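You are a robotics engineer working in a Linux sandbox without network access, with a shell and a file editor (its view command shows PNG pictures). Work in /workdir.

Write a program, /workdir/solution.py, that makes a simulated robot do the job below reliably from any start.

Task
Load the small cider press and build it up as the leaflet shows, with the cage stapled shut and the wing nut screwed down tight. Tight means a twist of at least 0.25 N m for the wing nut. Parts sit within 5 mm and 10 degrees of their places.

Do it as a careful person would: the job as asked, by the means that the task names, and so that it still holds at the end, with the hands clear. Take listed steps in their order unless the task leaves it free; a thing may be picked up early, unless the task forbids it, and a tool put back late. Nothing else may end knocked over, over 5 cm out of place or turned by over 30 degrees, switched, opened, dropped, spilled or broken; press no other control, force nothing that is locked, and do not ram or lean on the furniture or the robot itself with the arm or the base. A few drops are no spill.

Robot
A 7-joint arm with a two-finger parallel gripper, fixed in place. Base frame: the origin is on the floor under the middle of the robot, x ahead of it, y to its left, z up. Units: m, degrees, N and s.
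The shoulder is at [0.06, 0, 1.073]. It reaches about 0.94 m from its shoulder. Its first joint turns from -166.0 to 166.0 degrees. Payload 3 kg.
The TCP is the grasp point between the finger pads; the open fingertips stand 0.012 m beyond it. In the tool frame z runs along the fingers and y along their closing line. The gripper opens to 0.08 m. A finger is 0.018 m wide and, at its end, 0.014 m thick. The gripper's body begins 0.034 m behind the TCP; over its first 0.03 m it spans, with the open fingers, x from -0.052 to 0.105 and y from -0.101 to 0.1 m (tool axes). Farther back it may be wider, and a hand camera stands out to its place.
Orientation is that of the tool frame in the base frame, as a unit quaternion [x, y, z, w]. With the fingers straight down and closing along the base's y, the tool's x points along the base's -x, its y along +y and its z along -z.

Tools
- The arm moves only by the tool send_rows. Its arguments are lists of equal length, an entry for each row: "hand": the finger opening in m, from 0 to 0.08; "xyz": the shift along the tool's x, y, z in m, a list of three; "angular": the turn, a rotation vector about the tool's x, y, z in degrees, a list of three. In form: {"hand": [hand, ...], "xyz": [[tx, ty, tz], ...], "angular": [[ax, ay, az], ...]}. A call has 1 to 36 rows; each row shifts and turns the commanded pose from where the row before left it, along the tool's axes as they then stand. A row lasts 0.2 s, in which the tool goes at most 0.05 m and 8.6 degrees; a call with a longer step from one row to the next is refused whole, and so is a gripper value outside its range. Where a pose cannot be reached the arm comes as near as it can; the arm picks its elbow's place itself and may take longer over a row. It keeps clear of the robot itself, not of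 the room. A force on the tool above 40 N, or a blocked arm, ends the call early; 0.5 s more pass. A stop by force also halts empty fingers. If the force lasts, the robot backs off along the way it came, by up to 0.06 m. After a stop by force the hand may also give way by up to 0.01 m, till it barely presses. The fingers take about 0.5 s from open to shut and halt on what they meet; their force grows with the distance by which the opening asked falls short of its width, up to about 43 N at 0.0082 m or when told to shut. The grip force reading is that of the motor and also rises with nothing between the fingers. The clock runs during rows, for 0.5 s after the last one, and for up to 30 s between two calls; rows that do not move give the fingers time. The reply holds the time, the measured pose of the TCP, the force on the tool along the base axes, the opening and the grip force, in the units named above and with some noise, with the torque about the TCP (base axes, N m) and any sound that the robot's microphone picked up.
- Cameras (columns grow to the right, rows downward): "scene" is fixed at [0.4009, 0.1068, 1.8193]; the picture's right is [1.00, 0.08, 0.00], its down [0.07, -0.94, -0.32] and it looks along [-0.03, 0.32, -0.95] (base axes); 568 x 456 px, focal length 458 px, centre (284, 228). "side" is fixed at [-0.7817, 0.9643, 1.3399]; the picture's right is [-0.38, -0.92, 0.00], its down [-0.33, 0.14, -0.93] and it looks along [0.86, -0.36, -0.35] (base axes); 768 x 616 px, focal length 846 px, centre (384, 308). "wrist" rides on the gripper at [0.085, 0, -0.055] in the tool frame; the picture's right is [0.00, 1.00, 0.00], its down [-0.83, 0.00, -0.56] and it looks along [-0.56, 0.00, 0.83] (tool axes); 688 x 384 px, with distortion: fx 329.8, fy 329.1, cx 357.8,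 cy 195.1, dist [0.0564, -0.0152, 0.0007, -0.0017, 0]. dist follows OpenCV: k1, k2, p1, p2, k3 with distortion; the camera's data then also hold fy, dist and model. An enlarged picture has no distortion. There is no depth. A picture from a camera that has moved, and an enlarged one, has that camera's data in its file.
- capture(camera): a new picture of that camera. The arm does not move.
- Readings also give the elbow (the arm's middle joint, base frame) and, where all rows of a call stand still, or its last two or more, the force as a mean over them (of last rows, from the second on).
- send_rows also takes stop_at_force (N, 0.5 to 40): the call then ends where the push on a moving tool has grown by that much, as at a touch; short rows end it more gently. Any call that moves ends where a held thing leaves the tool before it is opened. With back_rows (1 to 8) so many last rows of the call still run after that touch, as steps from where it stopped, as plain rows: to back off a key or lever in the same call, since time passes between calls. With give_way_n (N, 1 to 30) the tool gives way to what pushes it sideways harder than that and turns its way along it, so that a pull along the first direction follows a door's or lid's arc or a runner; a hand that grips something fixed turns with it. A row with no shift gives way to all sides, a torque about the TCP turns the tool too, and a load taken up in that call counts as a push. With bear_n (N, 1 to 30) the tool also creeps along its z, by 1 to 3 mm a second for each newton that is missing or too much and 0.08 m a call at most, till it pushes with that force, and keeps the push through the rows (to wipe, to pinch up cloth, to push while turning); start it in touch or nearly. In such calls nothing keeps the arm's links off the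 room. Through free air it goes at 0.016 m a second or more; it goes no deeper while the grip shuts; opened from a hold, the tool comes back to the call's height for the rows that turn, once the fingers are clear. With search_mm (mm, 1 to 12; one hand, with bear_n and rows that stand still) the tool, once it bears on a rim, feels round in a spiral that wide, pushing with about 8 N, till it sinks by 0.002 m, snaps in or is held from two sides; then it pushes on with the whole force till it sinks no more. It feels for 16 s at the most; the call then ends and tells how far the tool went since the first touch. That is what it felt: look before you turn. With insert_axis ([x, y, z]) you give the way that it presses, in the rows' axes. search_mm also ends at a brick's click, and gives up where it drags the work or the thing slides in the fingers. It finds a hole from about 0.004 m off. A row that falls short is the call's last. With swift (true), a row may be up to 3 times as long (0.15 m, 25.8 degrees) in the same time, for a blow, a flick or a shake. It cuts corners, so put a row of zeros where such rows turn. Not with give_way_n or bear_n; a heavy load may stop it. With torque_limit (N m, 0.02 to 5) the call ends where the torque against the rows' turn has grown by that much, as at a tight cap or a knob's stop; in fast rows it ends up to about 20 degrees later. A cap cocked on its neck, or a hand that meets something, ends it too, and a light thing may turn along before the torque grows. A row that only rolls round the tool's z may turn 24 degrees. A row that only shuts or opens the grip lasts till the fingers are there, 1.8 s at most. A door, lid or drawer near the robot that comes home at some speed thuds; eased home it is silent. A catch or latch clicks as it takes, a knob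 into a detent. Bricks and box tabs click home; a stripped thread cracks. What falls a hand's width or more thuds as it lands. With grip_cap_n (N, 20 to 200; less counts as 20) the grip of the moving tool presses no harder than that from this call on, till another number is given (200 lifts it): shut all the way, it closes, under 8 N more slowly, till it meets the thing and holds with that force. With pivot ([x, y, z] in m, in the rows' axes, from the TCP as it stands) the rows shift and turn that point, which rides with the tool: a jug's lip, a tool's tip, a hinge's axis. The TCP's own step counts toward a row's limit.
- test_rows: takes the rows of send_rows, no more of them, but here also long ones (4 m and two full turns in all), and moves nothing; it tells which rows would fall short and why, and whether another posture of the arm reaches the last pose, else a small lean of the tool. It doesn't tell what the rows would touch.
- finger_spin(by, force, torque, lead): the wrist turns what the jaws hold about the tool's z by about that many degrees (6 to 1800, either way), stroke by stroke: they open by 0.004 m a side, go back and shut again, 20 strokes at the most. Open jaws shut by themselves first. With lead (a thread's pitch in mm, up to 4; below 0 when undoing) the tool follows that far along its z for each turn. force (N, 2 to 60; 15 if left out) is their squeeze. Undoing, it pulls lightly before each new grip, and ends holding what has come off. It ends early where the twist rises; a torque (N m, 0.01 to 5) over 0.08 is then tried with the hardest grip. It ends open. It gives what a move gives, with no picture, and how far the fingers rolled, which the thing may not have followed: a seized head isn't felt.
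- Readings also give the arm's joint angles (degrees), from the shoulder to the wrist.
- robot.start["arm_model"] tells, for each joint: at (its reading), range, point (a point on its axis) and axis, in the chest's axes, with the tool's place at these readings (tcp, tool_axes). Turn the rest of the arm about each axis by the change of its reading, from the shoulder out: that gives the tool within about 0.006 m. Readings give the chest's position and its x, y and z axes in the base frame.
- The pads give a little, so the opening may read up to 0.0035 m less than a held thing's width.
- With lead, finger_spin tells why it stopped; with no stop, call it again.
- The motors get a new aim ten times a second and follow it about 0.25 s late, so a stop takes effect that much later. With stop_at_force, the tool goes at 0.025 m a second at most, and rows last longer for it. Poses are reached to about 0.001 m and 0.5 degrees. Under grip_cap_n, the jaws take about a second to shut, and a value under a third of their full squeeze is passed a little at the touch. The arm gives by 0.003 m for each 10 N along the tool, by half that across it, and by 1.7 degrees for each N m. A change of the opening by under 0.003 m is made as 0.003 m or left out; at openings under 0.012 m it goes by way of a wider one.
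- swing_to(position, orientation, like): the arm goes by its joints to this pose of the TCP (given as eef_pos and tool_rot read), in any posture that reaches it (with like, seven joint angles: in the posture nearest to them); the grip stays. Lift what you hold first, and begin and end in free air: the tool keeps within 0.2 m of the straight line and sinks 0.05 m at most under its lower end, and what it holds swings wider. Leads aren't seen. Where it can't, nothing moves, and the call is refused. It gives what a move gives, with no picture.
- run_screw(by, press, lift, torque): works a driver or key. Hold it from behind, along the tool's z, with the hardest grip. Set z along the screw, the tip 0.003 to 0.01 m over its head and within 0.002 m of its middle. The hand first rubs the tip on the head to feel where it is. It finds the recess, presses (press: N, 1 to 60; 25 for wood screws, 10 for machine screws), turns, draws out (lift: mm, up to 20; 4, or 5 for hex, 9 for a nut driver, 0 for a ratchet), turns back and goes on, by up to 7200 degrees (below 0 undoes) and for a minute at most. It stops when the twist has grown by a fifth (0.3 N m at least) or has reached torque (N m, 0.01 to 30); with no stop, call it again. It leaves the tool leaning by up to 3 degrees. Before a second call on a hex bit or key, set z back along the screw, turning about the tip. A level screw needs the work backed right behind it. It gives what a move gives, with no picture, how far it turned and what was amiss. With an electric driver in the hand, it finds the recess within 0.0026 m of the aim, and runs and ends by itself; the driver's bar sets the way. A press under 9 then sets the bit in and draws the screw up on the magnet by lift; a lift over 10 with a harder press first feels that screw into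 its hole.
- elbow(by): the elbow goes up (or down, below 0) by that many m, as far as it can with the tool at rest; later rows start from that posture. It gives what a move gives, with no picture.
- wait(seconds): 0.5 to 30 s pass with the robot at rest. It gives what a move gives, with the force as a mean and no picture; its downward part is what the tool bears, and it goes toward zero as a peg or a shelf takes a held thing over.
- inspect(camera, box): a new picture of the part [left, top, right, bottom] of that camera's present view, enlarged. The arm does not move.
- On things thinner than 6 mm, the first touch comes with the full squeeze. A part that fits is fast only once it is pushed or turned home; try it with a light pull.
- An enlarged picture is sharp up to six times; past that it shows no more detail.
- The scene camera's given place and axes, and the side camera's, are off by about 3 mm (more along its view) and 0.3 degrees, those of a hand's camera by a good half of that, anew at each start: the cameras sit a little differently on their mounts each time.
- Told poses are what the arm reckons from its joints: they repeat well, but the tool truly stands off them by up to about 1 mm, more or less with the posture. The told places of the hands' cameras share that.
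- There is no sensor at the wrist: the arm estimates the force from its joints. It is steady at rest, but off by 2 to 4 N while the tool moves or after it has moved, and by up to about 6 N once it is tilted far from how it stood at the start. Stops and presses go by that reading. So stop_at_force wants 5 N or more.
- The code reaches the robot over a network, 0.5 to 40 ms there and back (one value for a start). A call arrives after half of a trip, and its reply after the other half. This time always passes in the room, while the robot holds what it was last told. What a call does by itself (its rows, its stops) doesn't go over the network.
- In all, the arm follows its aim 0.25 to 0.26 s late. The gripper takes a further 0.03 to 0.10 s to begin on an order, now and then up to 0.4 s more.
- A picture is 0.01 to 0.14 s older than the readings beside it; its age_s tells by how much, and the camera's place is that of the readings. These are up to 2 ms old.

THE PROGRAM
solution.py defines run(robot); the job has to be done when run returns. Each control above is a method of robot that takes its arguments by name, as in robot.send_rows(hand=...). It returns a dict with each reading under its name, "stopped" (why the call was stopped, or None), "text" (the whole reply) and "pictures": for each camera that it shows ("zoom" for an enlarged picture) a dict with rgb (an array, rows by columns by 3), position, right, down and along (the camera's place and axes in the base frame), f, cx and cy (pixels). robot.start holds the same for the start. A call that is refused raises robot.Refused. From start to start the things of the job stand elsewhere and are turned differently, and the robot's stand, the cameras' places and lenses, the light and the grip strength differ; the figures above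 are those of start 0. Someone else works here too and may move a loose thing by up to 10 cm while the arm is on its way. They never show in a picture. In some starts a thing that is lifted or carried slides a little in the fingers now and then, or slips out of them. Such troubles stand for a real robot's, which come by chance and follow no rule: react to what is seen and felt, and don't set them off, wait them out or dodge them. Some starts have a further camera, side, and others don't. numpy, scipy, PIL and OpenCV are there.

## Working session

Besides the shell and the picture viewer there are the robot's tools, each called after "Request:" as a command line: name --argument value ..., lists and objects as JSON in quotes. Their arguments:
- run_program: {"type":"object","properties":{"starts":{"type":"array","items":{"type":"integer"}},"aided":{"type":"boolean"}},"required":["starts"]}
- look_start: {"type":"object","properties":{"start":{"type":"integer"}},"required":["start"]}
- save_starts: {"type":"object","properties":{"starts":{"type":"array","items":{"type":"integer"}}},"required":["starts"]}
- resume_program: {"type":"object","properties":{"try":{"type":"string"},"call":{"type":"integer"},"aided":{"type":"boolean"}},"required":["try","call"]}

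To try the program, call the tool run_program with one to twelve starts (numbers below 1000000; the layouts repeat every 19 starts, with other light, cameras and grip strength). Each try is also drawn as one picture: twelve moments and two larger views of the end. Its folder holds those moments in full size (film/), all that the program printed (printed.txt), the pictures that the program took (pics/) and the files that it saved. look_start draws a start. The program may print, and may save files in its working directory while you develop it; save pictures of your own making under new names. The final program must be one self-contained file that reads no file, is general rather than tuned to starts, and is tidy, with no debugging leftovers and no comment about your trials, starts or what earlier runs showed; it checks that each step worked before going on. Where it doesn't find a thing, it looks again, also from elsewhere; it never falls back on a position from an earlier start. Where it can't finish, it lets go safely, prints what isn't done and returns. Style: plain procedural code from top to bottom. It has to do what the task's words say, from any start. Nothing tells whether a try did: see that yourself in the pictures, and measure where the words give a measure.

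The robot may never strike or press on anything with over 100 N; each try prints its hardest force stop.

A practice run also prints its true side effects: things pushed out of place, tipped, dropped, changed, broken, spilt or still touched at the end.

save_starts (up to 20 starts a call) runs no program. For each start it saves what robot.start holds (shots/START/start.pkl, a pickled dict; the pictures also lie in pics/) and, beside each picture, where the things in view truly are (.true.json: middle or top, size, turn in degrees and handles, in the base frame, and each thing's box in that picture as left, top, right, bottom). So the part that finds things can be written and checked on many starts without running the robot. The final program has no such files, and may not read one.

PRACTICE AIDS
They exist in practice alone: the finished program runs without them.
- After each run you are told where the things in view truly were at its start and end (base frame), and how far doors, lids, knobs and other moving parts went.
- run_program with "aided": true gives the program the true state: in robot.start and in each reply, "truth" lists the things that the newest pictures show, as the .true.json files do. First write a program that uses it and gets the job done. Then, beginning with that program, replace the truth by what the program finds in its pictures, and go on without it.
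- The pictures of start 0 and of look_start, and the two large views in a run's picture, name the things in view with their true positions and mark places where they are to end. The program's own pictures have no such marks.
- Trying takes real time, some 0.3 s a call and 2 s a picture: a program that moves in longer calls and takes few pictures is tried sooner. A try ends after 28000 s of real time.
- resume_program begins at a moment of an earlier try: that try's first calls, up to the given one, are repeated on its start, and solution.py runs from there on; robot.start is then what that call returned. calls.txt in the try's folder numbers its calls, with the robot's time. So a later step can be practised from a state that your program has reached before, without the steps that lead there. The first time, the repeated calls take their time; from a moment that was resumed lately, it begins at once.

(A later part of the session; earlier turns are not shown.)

```bash
cd /workdir && wc -l src/*.py && cat mk.sh && cat /tmp/lab.py; cat dev/x_drop.py
```

```text
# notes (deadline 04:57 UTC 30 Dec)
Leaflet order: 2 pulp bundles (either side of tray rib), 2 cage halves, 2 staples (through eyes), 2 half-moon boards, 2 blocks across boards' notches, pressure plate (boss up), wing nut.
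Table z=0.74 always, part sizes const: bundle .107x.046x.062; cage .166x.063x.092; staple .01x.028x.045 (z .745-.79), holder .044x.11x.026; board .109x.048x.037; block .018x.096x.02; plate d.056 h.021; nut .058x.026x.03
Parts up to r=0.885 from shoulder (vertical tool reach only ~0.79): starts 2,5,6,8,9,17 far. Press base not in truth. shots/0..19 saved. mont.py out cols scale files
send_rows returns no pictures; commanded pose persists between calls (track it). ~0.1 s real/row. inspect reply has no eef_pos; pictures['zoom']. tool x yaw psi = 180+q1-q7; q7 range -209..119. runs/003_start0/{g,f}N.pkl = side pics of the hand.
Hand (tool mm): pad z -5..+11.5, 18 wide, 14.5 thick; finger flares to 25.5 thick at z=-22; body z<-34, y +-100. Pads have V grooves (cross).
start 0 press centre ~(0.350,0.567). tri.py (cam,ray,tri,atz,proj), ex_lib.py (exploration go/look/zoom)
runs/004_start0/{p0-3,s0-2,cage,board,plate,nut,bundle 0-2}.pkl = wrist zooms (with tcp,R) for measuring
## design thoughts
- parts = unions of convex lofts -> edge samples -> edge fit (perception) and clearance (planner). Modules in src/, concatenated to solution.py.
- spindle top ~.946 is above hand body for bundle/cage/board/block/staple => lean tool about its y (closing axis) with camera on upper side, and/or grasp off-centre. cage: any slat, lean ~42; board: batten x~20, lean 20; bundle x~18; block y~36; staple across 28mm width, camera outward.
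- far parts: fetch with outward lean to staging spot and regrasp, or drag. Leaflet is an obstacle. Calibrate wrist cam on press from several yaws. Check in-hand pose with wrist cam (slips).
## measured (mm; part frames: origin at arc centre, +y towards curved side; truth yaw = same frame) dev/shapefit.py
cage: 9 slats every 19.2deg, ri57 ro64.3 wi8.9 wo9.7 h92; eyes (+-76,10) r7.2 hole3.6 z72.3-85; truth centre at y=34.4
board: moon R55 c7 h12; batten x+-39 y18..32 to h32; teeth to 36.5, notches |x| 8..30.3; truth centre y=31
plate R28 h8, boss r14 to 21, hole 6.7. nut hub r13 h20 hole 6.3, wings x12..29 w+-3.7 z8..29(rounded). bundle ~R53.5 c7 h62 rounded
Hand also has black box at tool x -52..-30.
press (frame: rib along x, spout at -y; start0 = (353.2,566.1) yaw -45.1): R86 Ri82.3 rim top 52, floor ~40, bottom 36; spindle r6 top ~201 (tip r4, chamfer 4); rib w6.4 r8..52.5, thin rib w2.3 to 72; lugs at 45deg r67.5-76.6 +-6 (sloped tops); spout +-9 to y=-106
stack (above table): bundle top 102, cage top 132, eyes 112-125, staple head 125-149, board plate 114, notch floor 134, block top 154, plate top 175, nut 175-205
bundle design R54 c8. staple: head 10x28x24, legs r2.4 at y+-10, 21 long pointed; grip width reads 0.028
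leaflet: bottom edge 418 long, top 135 back, 270 high; yaw differs from press by some degrees
hand tool mm: body x+-18 z-34..-102 (hull maybe +-31 at -93); box x-52..-30 y+-16 z-81..-45; camera cube centre(92,0,-66) lowest(95,-49); link7 r44 z<-110, knob towards (+x,-y)
plan: cage approaches sideways low (bottom 14 above floor), overshoot 2mm inward to push bundle in. Board play +-1.5, block +-2. carry low, straight over the table.
src/a_head,b_shapes written; dev/load.py execs src/* and gives truth(s), start(s), from_truth
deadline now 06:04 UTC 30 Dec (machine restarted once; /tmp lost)
   19 src/a_head.py
  249 src/b_shapes.py
  373 src/c_arm.py
  209 src/d_vision.py
  185 src/e_find.py
  372 src/f_plan.py
  205 src/g_look.py
  254 src/h_handle.py
   98 src/i_run.py
 1964 total
#!/bin/sh
# mk.sh [extra dev files]: solution.py = src + trace + extras ; mk.sh final: src only
cd /workdir
if [ "$1" = final ]; then cat src/*.py > solution.py; else cat src/*.py dev/trace.py "$@" > solution.py; fi
python3 -m py_compile solution.py && wc -l solution.py
LAB=[('bundle',(0,-1,0)),('plate',(0,0,1)),('board',(0,-.92,.4)),('nut',(.3,1,0)),('bundle',(0,1,0)),('block',(1,0,0)),('board',(0,.73,.68)),('cage',(0,-1,0))]


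# ---- drop lab: topple parts on purpose and let the program right them
import os as _o
def _topple(w, kind, aim):
    aim = unit(np.array(aim, float)); h, a = np.linspace(-1, 1, 2000), 2.39996 * np.arange(2000)
    downs = np.c_[np.sqrt(1 - h ** 2)[:, None] * np.c_[np.cos(a), np.sin(a)], h]
    astray = downs[comes_to_rest(kind, downs) @ aim < 0.95]; good = downs[(downs @ astray.T).max(1) < np.cos(0.15)]
    if not len(good): good = aim[None]
    options = []
    for thing in loose(w, [kind]):
        if fallen(thing): continue
        for g in grasps_of(w, thing):
            d = [(apply(f, s['corners']) @ good.T).max(0) for s, f in [(SHAPES[kind], np.eye(4))] + gripper(g['pose'], min(.08, g['width'] + WIDE))]
            falls = np.max([d[0], d[1] + .01, d[2] + .003, d[3] + .003], axis=0) - d[0]; leans = np.degrees(np.arccos(good @ g['pose'][:3, 2]))
            c = np.where(leans < 85, falls / .01 + (leans / 60) ** 2 + 2 * np.linalg.norm(good - aim, axis=1), np.inf); i = c.argmin()
            if np.isfinite(c[i]): options.append((c[i] + g['cost'] / 2, thing, g, raised(resting(kind, good[i]), falls[i])))
    for c, thing, g, rel in sorted(options, key=lambda o: o[0])[:40]:
        pick = pick_option(w, thing, g)
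        if not pick or pick['cost'] > 4: continue
        obs = obstacles_of(w, [thing]); best = (np.inf, None)
        for p in shifts_within(0.5, 0.03) + w['press']['pose'][:3, 3]:
            if 0.45 < bearing(w['chain'], p)[1] < 0.72 and cv2.pointPolygonTest(w['bench'], p[:2], True) > 0.01 and clearance([(SHAPES['plate'], shift(*p))], obs, .07) >= .055:
                for yaw in range(0, 360, 30):
                    spot = shift(*p) @ turn(z=yaw) @ rel; cc = np.linalg.norm(p - middle_of(thing)) * 2
                    if cc < best[0]: best = min(best, (cc + tightness(w, spot @ g['pose'], g['width'] + WIDE, obs), spot), key=lambda b: b[0])
                if best[0] < 1.2: break
        if best[1] is None: continue
        if not pick_up(w, pick): return None
        if not travel(w, raised(best[1], .02) @ inverse(thing['in_hand'])): _L('LAB no travel'); stand_clear(w); return None
        move(w, [best[1] @ inverse(thing['in_hand'])], .005, stop_at_force=8); let_go(w, True); thing.update(pose=best[1], lost=True); w['dropped'] = True
        return middle_of(thing)
def _truth(kind, at):
    name = dict(bundle='bundle', cage='cage half', board='board', block='press block', plate='plate', nut='nut', staple='cage staple')[kind]
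    T = _S.get('truth') or []; T = T.get('things', T) if isinstance(T, dict) else T
    T = [t for t in T if name in t['name']]
    t = min(T, key=lambda t: np.linalg.norm(np.array(t['centre']) - at), default=None)
    return t and (t['centre'], t.get('foot_top_z'), t.get('yaw'))
def build(w):
    for kind, aim in LAB:
        _L('LAB topple', kind, aim); at = _topple(w, kind, aim)
        if at is None: _L('LAB could not'); continue
        for step in range(6):
            if missing_kinds(w) or any(t.get('lost') for t in w['things']): look_round(w)
            thing = min(loose(w, [kind]), key=lambda t: np.linalg.norm(middle_of(t) - at) - fallen(t)); at = middle_of(thing)
            _L('LAB lies', kind, down_of(thing), at.round(3).tolist(), 'truth', _truth(kind, at))
            if not fallen(thing) or step == 5: break
            if not move_aside(w, thing): _L('LAB no way'); break
            at = middle_of(thing)
        print('lab', kind, aim, 'steps', step, 'fallen', fallen(thing))
```

```bash
cd /workdir && cat src/a_head.py src/f_plan.py
```

```text
"""Load a small cider press and build it up as its leaflet shows.

Every thing is modelled as a few convex solids. Their edges are fitted to the
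pictures to find the parts, on the bench, in the hand and in the press, and the
same solids give the clearances from which grasps and ways are chosen.
Shapes are written in mm; everything else is in m, N and degrees.
"""
from itertools import product

import cv2
import numpy as np
from numpy.linalg import inv as inverse
from scipy.sparse.csgraph import dijkstra
from scipy.spatial import ConvexHull
from scipy.spatial.transform import Rotation

MM = 0.001
BENCH = 0.74



# ---------------------------------------------------------------- choosing grasps

ORDER = ('bundle', 'cage', 'staple', 'board', 'block', 'plate', 'nut')

# Where the parts go in the press: x and z in mm; a second one goes opposite the first.
PLACES = dict(bundle=(0, FLOOR), cage=(0, FLOOR), staple=(EYE_X, FLOOR + EYE_TOP), board=(0, FLOOR + 62),
              block=(19.1, FLOOR + 94), plate=(0, FLOOR + 114), nut=(0, FLOOR + 145))
COUNTS = dict(bundle=2, cage=2, staple=2, board=2, block=2, plate=1, nut=1)

# The way into the press, as offsets (mm) from the place. The hand stops at the first and looks, and goes straight down from the last.
# A cage half pushes its bundle home, and comes down well clear of the tray's rib.
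WAYS_IN = dict(
    bundle=[(0, 6, 28), (0, 3, 14), (0, 0, 9)],
    cage=[(0, 7, 24), (0, 5, 16), (0, -3, 15), (0, -3, 7), (0, 2, 6.5)],
    staple=[(0, 0, 30), (0, 0, 24)],
    board=[(0, 4, 42), (0, 0, 34)],
    block=[(0, 0, 16), (0, 0, 9)],
    plate=[(0, 0, 57), (0, 0, 51)],
    nut=[(0, 0, 22), (0, 0, 16)])

# Where the fingers can hold a part: the point (mm), the direction of the pads' faces, the width (mm) and a cost.
HOLDS = dict(
    bundle=[((0, 31, 52), 0, 46, 0)] + [((x, 30.5, 56), 0, 45, 0.3) for x in (-19, 19)],
    cage=[((*spun(np.array([0, 61.2]), a), 86), a, 9, abs(a) / 40) for a in SLAT_ANGLES[1:-1]],
    staple=[((0, 0, 16), 0, 28, 0), ((0, 0, 22.5), 90, 10, 0.5)],
    board=[((x, 25, 32), 0, 14, abs(x) / 50) for x in (-32, -19.3, 0, 19.3, 32)] + [((0, 25, 44.7), 90, 16, 3)],
    block=[((0, y, 19.5), 90, 18, abs(y) / 50) for y in (-38, -30, -21, 0, 21, 30, 38)],
    plate=[((0, 0, 22.5), a, 28, 0) for a in range(0, 180, 20)],
    nut=[((0, 0, 16), 0, 26, 0), ((0, 0, 19), 90, 58, 1.5)])
# The same for a part that has fallen over: a point between the pads (mm), the line that they close along, and the width (mm).
PINCHES = dict(
    bundle=[((side * x, y, 31), (0, 0, 1), 61) for side in (1, -1) for x, y in ((20, 42), (32, 33), (26, 17), (37, 18))],
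    cage=[((*spun(np.array([0, 61.2]), a), z), (*spun(np.array([0, 1]), a), 0), 8) for a in SLAT_ANGLES[[0, -1]] for z in (38, 52)]
    + [((x, 11, 78.6), (0, 0, 1), 13) for x in (-79, 79)],
    staple=[((0, 0, 15), (0, 1, 0), 28), ((0, 4, 18), (1, 0, 0), 10)],
    board=[((x, 30, 6), (0, 1, 0), 47) for x in (-15, 0, 15)] + [((x, 46, 6), (0, 0, 1), 12) for x in (-18, 0, 18)]
    + [((0, 36.5, 18.3), (0, 0.68, -0.73), 51)],
    block=[((0, y, z), line, width) for y in (-39, -27, 27, 39) for z, line, width in ((19.5, (1, 0, 0), 18), (10, (0, 0, 1), 20))],
    plate=[((0, 0, 4), (*line, 0), 56) for line in circle(1, corners=12)[:6]] + [((0, 20, 4), (0, 0, 1), 8)],
    nut=[((0, 0, 19), (*spun(np.array([1, 0]), a), 0), 58) for a in (0, 12, -12)] + [((x, 0, 19), (0, 0, 1), 22) for x in (-23, 23)])
# Each part's centre of mass (mm), and the ways of lying (see DOWNS) from which it is more easily righted than from the others.
BALANCE = dict(bundle=(0, 28, 31), cage=(0, 38, 48), staple=(0, 0, 10), board=(0, 26, 11.7), block=(0, 0, 10), plate=(0, 0, 7), nut=(0, 0, 12.5))
HANDIER = dict(bundle=[(0, -1, 0)], cage=[(0, 1, 0)], board=[(0, -0.92, 0.4)], block=[(0, 1, 0), (0, -1, 0)], nut=[(0.3, 1, 0), (-0.3, 1, 0)])
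NO_BETTER = 10  # the cost of setting a fallen part down as it lay
WIDE = 0.012  # how far the fingers open to let a part roll over
LEANS = (0, 9, -9, 17, -17, 24, -24, 31, -31, 38, -38, 45, -45, 52, 60)
TIPS = [(0, angle) for angle in (0, 4, -4, 8, -8, 12, -12)]
SKEWS = TIPS[:5] + [(angle, 0) for angle in (20, -20, 35, -35, 48, -48, 58, -58)]
FIRST_ROLL, LAST_ROLL = -135, 45  # of the last joint, in screwing


def places_of(w, kind):
    x, z = PLACES[kind]
    return [w['press']['pose'] @ turn(z=180 * side) @ shift(x * MM, 0, z * MM) for side in range(COUNTS[kind])]


def free_places(w, kind):
    taken = [middle_of(thing) for thing in w['things'] if thing['kind'] == kind and thing.get('placed')]
    return [place for place in places_of(w, kind)
            if all(np.linalg.norm(apply(place, SHAPES[kind]['middle']) - point) > 0.015 for point in taken)]


def loose(w, kinds=ORDER):
    return [thing for thing in w['things'] if thing['kind'] in kinds and not thing.get('placed')]


def in_press(w, thing):
    return np.linalg.norm((middle_of(thing) - w['press']['pose'][:3, 3])[:2]) < 0.082


def on_bench(w, thing):
    return not in_press(w, thing) and (thing['kind'] != 'staple' or fallen(thing))


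def twins(kind, pose):
    """The poses in which a part does the same in the press."""
    return [pose @ turn(z=angle) for angle in range(0, 360, 30 if kind in ('plate', 'nut') else SYMMETRY.get(kind, 360))]


def upright_grasps(kind):
    """The grasps of a standing part, in its frame. A long part should be seen along its longer side."""
    standing = resting(kind, UPRIGHT)
    for (point, yaw, width, cost), flip, lean in product(HOLDS[kind], (0, 180), LEANS):
        pose = tool_pose(np.array(point) * MM, yaw + flip, lean)
        behind = max(0, (pose[:3, 3] - SHAPES[kind]['middle']) @ turn(z=yaw + flip)[:3, 0]) * dict(cage=1, block=0.2).get(kind, 0)
        yield dict(pose=pose, width=width * MM, lean=lean, pinch=False, spares=((0.014, 0), (0.006, 0.6)), release=standing, settled=standing,
                   later=0, cost=cost + abs(lean) / 70 + 0.15 * (lean < 0) + behind / 0.008)


def bench_room(tool, opening):
    """How much the hand at a pose has to spare above the bench."""
    return min(lowest([(HAND, tool)]) - 0.006, lowest(fingers(tool, opening)) - 0.0008)


def comes_to_rest(kind, downs):
    """For each direction of a part's frame that points down as it is let go, the one that does once it has rolled to rest."""
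    arms = SHAPES[kind]['corners'] - np.array(BALANCE[kind]) * MM
    for _ in range(200):
        foot = arms[(downs @ arms.T).argmax(1)]
        downs = unit(downs - 0.02 * unit(foot - downs * (foot * downs).sum(1, keepdims=True)))
    return downs


def better_attitudes(kind, down):
    """The ways to let a fallen part go so that it surely comes upright, or at least lies handier than it does.

    Returns the directions that point down as it is let go, those that do at rest, and the costs. The first leaves it as it is.
    """
    aims = unit(np.array([UPRIGHT, *HANDIER.get(kind, [])], float))
    aims = aims[:0 if kind == 'staple' else 1 if (aims @ down).max() > 0.85 else None]
    heights, angles = np.linspace(-1, 1, 2000), 2.39996 * np.arange(2000)
    downs = np.vstack([aims, np.c_[np.sqrt(1 - heights ** 2)[:, None] * np.c_[np.cos(angles), np.sin(angles)], heights]])
    rests, found = comes_to_rest(kind, downs), [(down, down, NO_BETTER)]
    for number, aim in enumerate(aims):
        astray = downs[rests @ aim < 0.95]
        found += [(new, aim, 2.0 * (number > 0) + np.linalg.norm(new - aim) * 2) for new in downs[(downs @ astray.T).max(1) < np.cos(0.13)]]
    return map(np.array, zip(*found))


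def best_release(kind, pose, width, attitudes):
    """How best to set a fallen part down by a grasp: its pose as it is let go, its pose at rest, and the cost.

    Where the hand would meet the bench first, the part is let go a little above it.
    """
    downs, aims, costs = attitudes
    depths = [(apply(frame, shape['corners']) @ downs.T).max(0)
              for shape, frame in [(SHAPES[kind], np.eye(4))] + gripper(pose, min(0.08, width + WIDE))]
    falls = np.max([depths[0], depths[1] + 0.008, depths[2] + 0.002, depths[3] + 0.002], axis=0) - depths[0]
    leans = np.degrees(np.arccos(np.clip(downs @ pose[:3, 2], -1, 1)))
    costs = np.r_[costs[0], np.where((falls < 0.035) & (leans < 86), costs + falls / 0.015 + (leans / 60) ** 2, np.inf)[1:]]
    best = costs.argmin()
    release = resting(kind, downs[best])
    corners = apply(release, SHAPES[kind]['corners'])
    foot, aim = shift(*corners[corners[:, 2].argmin()]), release[:3, :3] @ aims[best]
    settled = foot @ turn(*unit(np.cross(aim, UPRIGHT)) * np.degrees(np.arccos(min(1, -aim[2])))) @ inverse(foot) @ release
    settled[2, 3] -= apply(settled, SHAPES[kind]['corners'])[:, 2].min()
    return raised(release, falls[best] * (best > 0)), settled, costs[best]


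def fallen_grasps(kind, down):
    """The grasps of a fallen part, each with the best way to set it down again."""
    lying, attitudes = raised(resting(kind, down), BENCH), list(better_attitudes(kind, down))
    for (point, line, width), flip, lean in product(PINCHES[kind], (1, -1), LEANS):
        point, line = apply(lying, np.array(point) * MM), flip * lying[:3, :3] @ unit(np.array(line))
        if abs(line[2]) < 0.45:
            tool = tool_pose(point, np.degrees(np.arctan2(line[0], -line[1]))) @ turn(x=-np.degrees(np.arcsin(line[2])))
            tool = tool @ shift(z=min(0, bench_room(tool @ turn(y=lean), width * MM + 0.008) - 0.0008) / -tool[2, 2]) @ turn(y=lean)
            x, _, z = apply(inverse(tool), point)
            spares = [(spare, cost) for spare, cost in ((0.014, 0), (0.026, 0.2), (0.006, 0.6)) if abs(x) < 0.008 and z < 0.0095
                      and column_room(gripper(tool, width * MM + spare), [(SHAPES[kind], lying)], 0.001, 0.001) >= 0.001]
            if spares:
                pose = inverse(lying) @ tool
                release, settled, later = best_release(kind, pose, width * MM, attitudes)
                yield dict(pose=pose, width=width * MM, lean=lean, pinch=True, spares=spares, release=release, settled=settled, later=later,
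                           cost=abs(lean) / 140 + np.hypot(x, z) / 0.015 + (180 - tilt_of(pose)) / 60 * (kind in ('staple', 'block')))


def grasps_of(w, thing):
    """The grasps of a part as it lies, the cheapest first."""
    kind, key = thing['kind'], (thing['kind'], *down_of(thing).round(1) * fallen(thing))
    if key not in w['grasps']:
        grasps = fallen_grasps(kind, down_of(thing)) if fallen(thing) else upright_grasps(kind)
        grasps = [g for g in grasps if clearance(gripper(g['pose'], g['width'] + 0.005), [(SHAPES[kind], np.eye(4))]) > 0.0004]
        w['grasps'][key] = sorted(grasps, key=lambda grasp: grasp['cost'])
    return w['grasps'][key]


def column_room(bodies, obstacles, least, most):
    """The least gap, up to most, that some bodies have on a way straight up; it stops at one under the least."""
    for height in (0, 0.02, 0.05, 0.09, 0.01, 0.035, 0.07, 0.12):
        most = clearance([(shape, raised(pose, height)) for shape, pose in bodies], obstacles, most)
        if most < least:
            break
    return most


def tightness(w, tool, opening, obstacles, least=0.0006):
    """0 where the arm has ample room to come straight down to a pose, more where it has less, and infinite where it can't.

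    The fingers need the least room given.
    """
    if bench_room(tool, opening) < 0:
        return np.inf
    stretches = [wrist_distance(w['chain'], raised(tool, height)) for height in (0, 0.1, 0.2)]
    if max(stretches[:2]) > REACH:
        return np.inf
    hand_room = column_room([(HAND, tool)], obstacles, 0.003, 0.009)
    if hand_room < 0.003:
        return np.inf
    finger_room = column_room(fingers(tool, opening), obstacles, least, 0.003)
    joints = posture(w['chain'], tool)
    arm_room = 0 if joints is None else arm_clearance(w['chain'], joints, obstacles, 0.02)
    if finger_room < least or arm_room < 0.005:
        return np.inf
    above = posture(w['chain'], raised(tool, 0.07))
    if above is None or abs(above[6] - joints[6]) > 45:
        return np.inf
    return ((0.009 - hand_room) / 0.004 + (0.003 - finger_room) / 0.002 + max(0, 0.0006 - finger_room) / 0.0007 + (0.02 - arm_room) / 0.01
            + max(0, max(stretches) - 0.69) / 0.03 + max(0, 25 - joints[5]) / 12 + max(0, abs(joints[6] + 45) - 140) / 30)


def way_out(w, thing, pose, tool, width):
    """The level shift that a part needs before it can be lifted straight up, or None."""
    if not on_bench(w, thing):
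        return np.zeros(3)
    obstacles, part = obstacles_of(w, [thing]), [(SHAPES[thing['kind']], pose)]
    least = min(clearance([(part[0][0], raised(pose, 0.002))], obstacles, 0.002), 0.002) - 0.0005
    if column_room([(part[0][0], raised(pose, 0.004))], obstacles, least, 0.002) >= least:
        return np.zeros(3)
    outward = bearing_from(w['press']['pose'], apply(pose, part[0][0]['middle']))
    for length in (0.01, 0.02, 0.035):
        for angle in (0, 40, -40, 80, -80):
            aside = length * turn(z=outward + angle)[:3, 0]
            if max(wrist_distance(w['chain'], shift(*aside) @ raised(tool, height)) for height in (0, 0.1)) > REACH:
                continue
            ways = [[(shape, shift(*(share * aside + [0, 0, 0.002])) @ p) for shape, p in part + gripper(tool, width)] for share in (0.3, 0.65, 1)]
            if all(clearance(bodies, obstacles, 0.002) >= least for bodies in ways) and column_room(ways[-1], obstacles, 0.003, 0.003) >= 0.003:
                return aside
    return None


def bearing_from(pose, point):
    return np.degrees(np.arctan2(point[1] - pose[1, 3], point[0] - pose[0, 3]))


def gripped(thing, grasp, skew):
    """A part's pose once the fingers have closed on it, turning and tipping it by the two angles of the skew."""
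    tool = thing['pose'] @ grasp['pose']
    tip = turn(*skew[1] * np.cross(tool[:3, 1], [0, 0, 1]))
    return shift(*tool[:3, 3]) @ turn(z=skew[0]) @ tip @ shift(*-tool[:3, 3]) @ thing['pose']


def tool_for(pick):
    tool = gripped(pick['thing'], pick['grasp'], pick['skew']) @ pick['grasp']['pose']
    return raised(tool, max(0, -bench_room(tool, pick['opening'])))


def cost_of_skew(skew):
    return abs(skew[0]) / 12 + abs(skew[1]) / 3


def pick_option(w, thing, grasp, skew=(0, 0)):
    """How to pick a part up by a grasp, or None."""
    tool = gripped(thing, grasp, skew) @ grasp['pose']
    if wrist_distance(w['chain'], tool) > REACH:
        return None
    pose, obstacles = gripped(thing, grasp, (skew[0], 0)), obstacles_of(w, [thing])
    angle = np.radians(abs(skew[0]) + abs(skew[1]))
    for spare, cost in grasp['spares']:
        opening = max(grasp['width'] / np.cos(angle) + 0.02 * np.tan(angle) + spare, 0.014)
        if opening > 0.08 or clearance(gripper(tool, opening), [body(thing)], 0.002) < 0.0003:
            continue
        cost += tightness(w, tool, opening, obstacles) + cost_of_skew(skew)
        swept = [(SHAPES[thing['kind']], gripped(thing, grasp, (share * skew[0], 0))) for share in (0.33, 0.67, 1) if skew[0]]
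        if np.isfinite(cost) and clearance(swept, obstacles, 0.002) >= 0.002:
            aside = way_out(w, thing, pose, tool, grasp['width'])
            if aside is not None:
                return dict(thing=thing, grasp=grasp, skew=skew, opening=opening, aside=aside, cost=cost + grasp['cost'])
    return None


def release_opening(width):
    return max(width + 0.004, 0.013)


def set_down_pose(w, kind, place):
    """Where a part is let go: a little off the tray's rib. The second bundle leaves room for a finger beside the first."""
    offset = dict(bundle=0.8, cage=0.7, board=0.5).get(kind, 0) * MM
    for first in w['things']:
        if kind == first['kind'] == 'bundle' and first.get('placed'):
            ends = apply(inverse(place) @ first['pose'], [[-0.025, 0, 0], [0.025, 0, 0]])
            offset = np.clip(0.0032 + ends[:, 1].max(), 0.001, 0.005)
    return place @ shift(y=offset)


def cost_of_placing(w, thing, grasp, goal):
    """How tight it is to put a part at a goal in the press by a grasp. The fingers may just touch its neighbours as they open."""
    kind, obstacles, opening = thing['kind'], obstacles_of(w, [thing]), release_opening(grasp['width'])
    pose = set_down_pose(w, kind, goal)
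    cost = tightness(w, pose @ grasp['pose'], opening, obstacles, -0.001)
    aside = pose @ shift(y=WAYS_IN[kind][0][1] * MM, z=min(WAYS_IN[kind][0][2], 25) * MM)
    return max(cost, tightness(w, aside @ grasp['pose'], grasp['width'], obstacles)) if np.isfinite(cost) else cost


def best_goal(w, thing, grasp, places, start):
    """The cheapest (cost, goal) at which a part, coming from the tool pose start, can be put into one of the places."""
    kind, best = thing['kind'], (np.inf, None)
    for goal in (twin for place in places for twin in twins(kind, place)):
        cost = cost_of_placing(w, thing, grasp, goal)
        if cost < best[0]:
            tool = set_down_pose(w, kind, goal) @ grasp['pose']
            turning = abs(state_of(w['chain'], tool, posture(w['chain'], tool))[3] - start[3]) / PER_DEGREE
            cost += turning / 600 + turning ** 2 * abs(grasp['lean']) / 1.5e6
            best = min(best, (cost, goal), key=lambda b: b[0])
    return best


def plan_direct(w, things, places, skews=((0, 0),)):
    """The best way to take one of some parts straight to one of the places, or None."""
    best, choices = None, [(skew, grasp, thing) for thing in things for skew in skews[:1 if fallen(thing) else None]
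                           for grasp in grasps_of(w, thing) if tilt_of(grasp['pose']) > 105]
    for skew, grasp, thing in sorted(choices, key=lambda c: cost_of_skew(c[0]) + c[1]['cost']):
        if best and grasp['cost'] + cost_of_skew(skew) + 0.3 >= best['cost']:
            break
        pick = pick_option(w, thing, grasp, skew)
        if pick and (best is None or pick['cost'] < best['cost']):
            tool = tool_for(pick)
            pick['cost'] += best_goal(w, thing, grasp, places, state_of(w['chain'], tool, posture(w['chain'], tool)))[0]
            if pick['cost'] < (best['cost'] if best else np.inf):
                best = pick
    return best


def best_pick(w, thing, enough=0.0):
    """The best way to pick a part up and set it down elsewhere, or None; the search ends at one that costs no more than enough."""
    best = None
    for skew, grasp in product(SKEWS[:1 if fallen(thing) else None], grasps_of(w, thing)):
        if best is None or enough < best['cost'] > grasp['cost'] + grasp['later'] + cost_of_skew(skew):
            pick = pick_option(w, thing, grasp, skew)
            if pick and (best is None or pick['cost'] + grasp['later'] < best['cost']):
                best = dict(pick, cost=pick['cost'] + grasp['later'])
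    return best


def best_placings(w, thing, places):
    """The few cheapest (cost, grasp) for putting a part into the press, or for righting it, wherever it comes from."""
    found, goals = [], [twin for place in places for twin in twins(thing['kind'], place)[::3 if thing['kind'] in ('plate', 'nut') else 1]]
    for grasp in grasps_of(w, thing):
        if len(found) > 3 and grasp['cost'] > found[3][0]:
            break
        costs = [cost_of_placing(w, thing, grasp, goal) for goal in goals if tilt_of(grasp['pose']) > 105]
        cost = grasp['cost'] + min(*costs, np.inf, 3 + grasp['later'] if fallen(thing) and grasp['later'] < NO_BETTER else np.inf)
        if np.isfinite(cost):
            found = sorted(found + [(cost, grasp)], key=lambda f: f[0])
    return [(cost, grasp) for cost, grasp in found[:4] if cost < found[0][0] + 1]


def built_up_to(w, kind):
    """The world as it will be when it is the turn of a kind of part."""
    done = ORDER[:ORDER.index(kind)]
    things = [thing for thing in w['things'] if thing['kind'] not in done]
    return dict(w, things=things + [dict(kind=k, pose=place, placed=True) for k in done for place in places_of(w, k)])


def spot_on_bench(w, thing, grasp):
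    """A free pose on the bench at which a part can be set down by a grasp, and from which it is well taken on; or None."""
    kind, shape, chain = thing['kind'], SHAPES[thing['kind']], w['chain']
    rest, settled = grasp['release'], grasp['settled']
    later, obstacles = built_up_to(w, kind), obstacles_of(w, [thing])
    later['things'] = [other for other in later['things'] if other is not thing]
    placings = best_placings(later, dict(kind=kind, pose=settled), free_places(w, kind))
    tool = w['tool'] if thing is w['held'] else thing['pose'] @ grasp['pose']
    yaw = twist_and_lean(tool)[0] - twist_and_lean(rest @ grasp['pose'])[0]
    choices = []
    for point in shifts_within(0.6, 0.035) + w['press']['pose'][:3, 3]:
        radius, from_press = bearing(chain, point)[1], np.linalg.norm(point - w['press']['pose'][:3, 3])
        if 0.42 < radius < 0.76 and from_press > 0.2 and cv2.pointPolygonTest(w['bench'], point[:2], True) > shape['radius'] - 0.02:
            cost = 3 * np.linalg.norm(point[:2] - tool[:2, 3]) + 4 * abs(radius - 0.58)
            choices += [(cost + abs(wrap(angle)) / 200, shift(*point) @ turn(z=yaw + angle)) for angle in range(0, 360, 20)]
    best = np.inf, None
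    for cost, spot in sorted(choices, key=lambda c: c[0]):
        if cost > best[0] - 1:
            break
        if clearance([(shape, spot @ settled)], obstacles, 0.035) >= 0.035:
            cost += tightness(w, spot @ rest @ grasp['pose'], grasp['width'] + 0.006, obstacles)
            if cost < best[0]:
                picks = [(placing - g['cost'], pick_option(later, dict(kind=kind, pose=spot @ settled), g)) for placing, g in placings]
                cost += min([placing + pick['cost'] - placings[0][0] for placing, pick in picks if pick], default=np.inf)
                best = min(best, (cost, spot @ rest), key=lambda c: c[0])
    return best[1]
```

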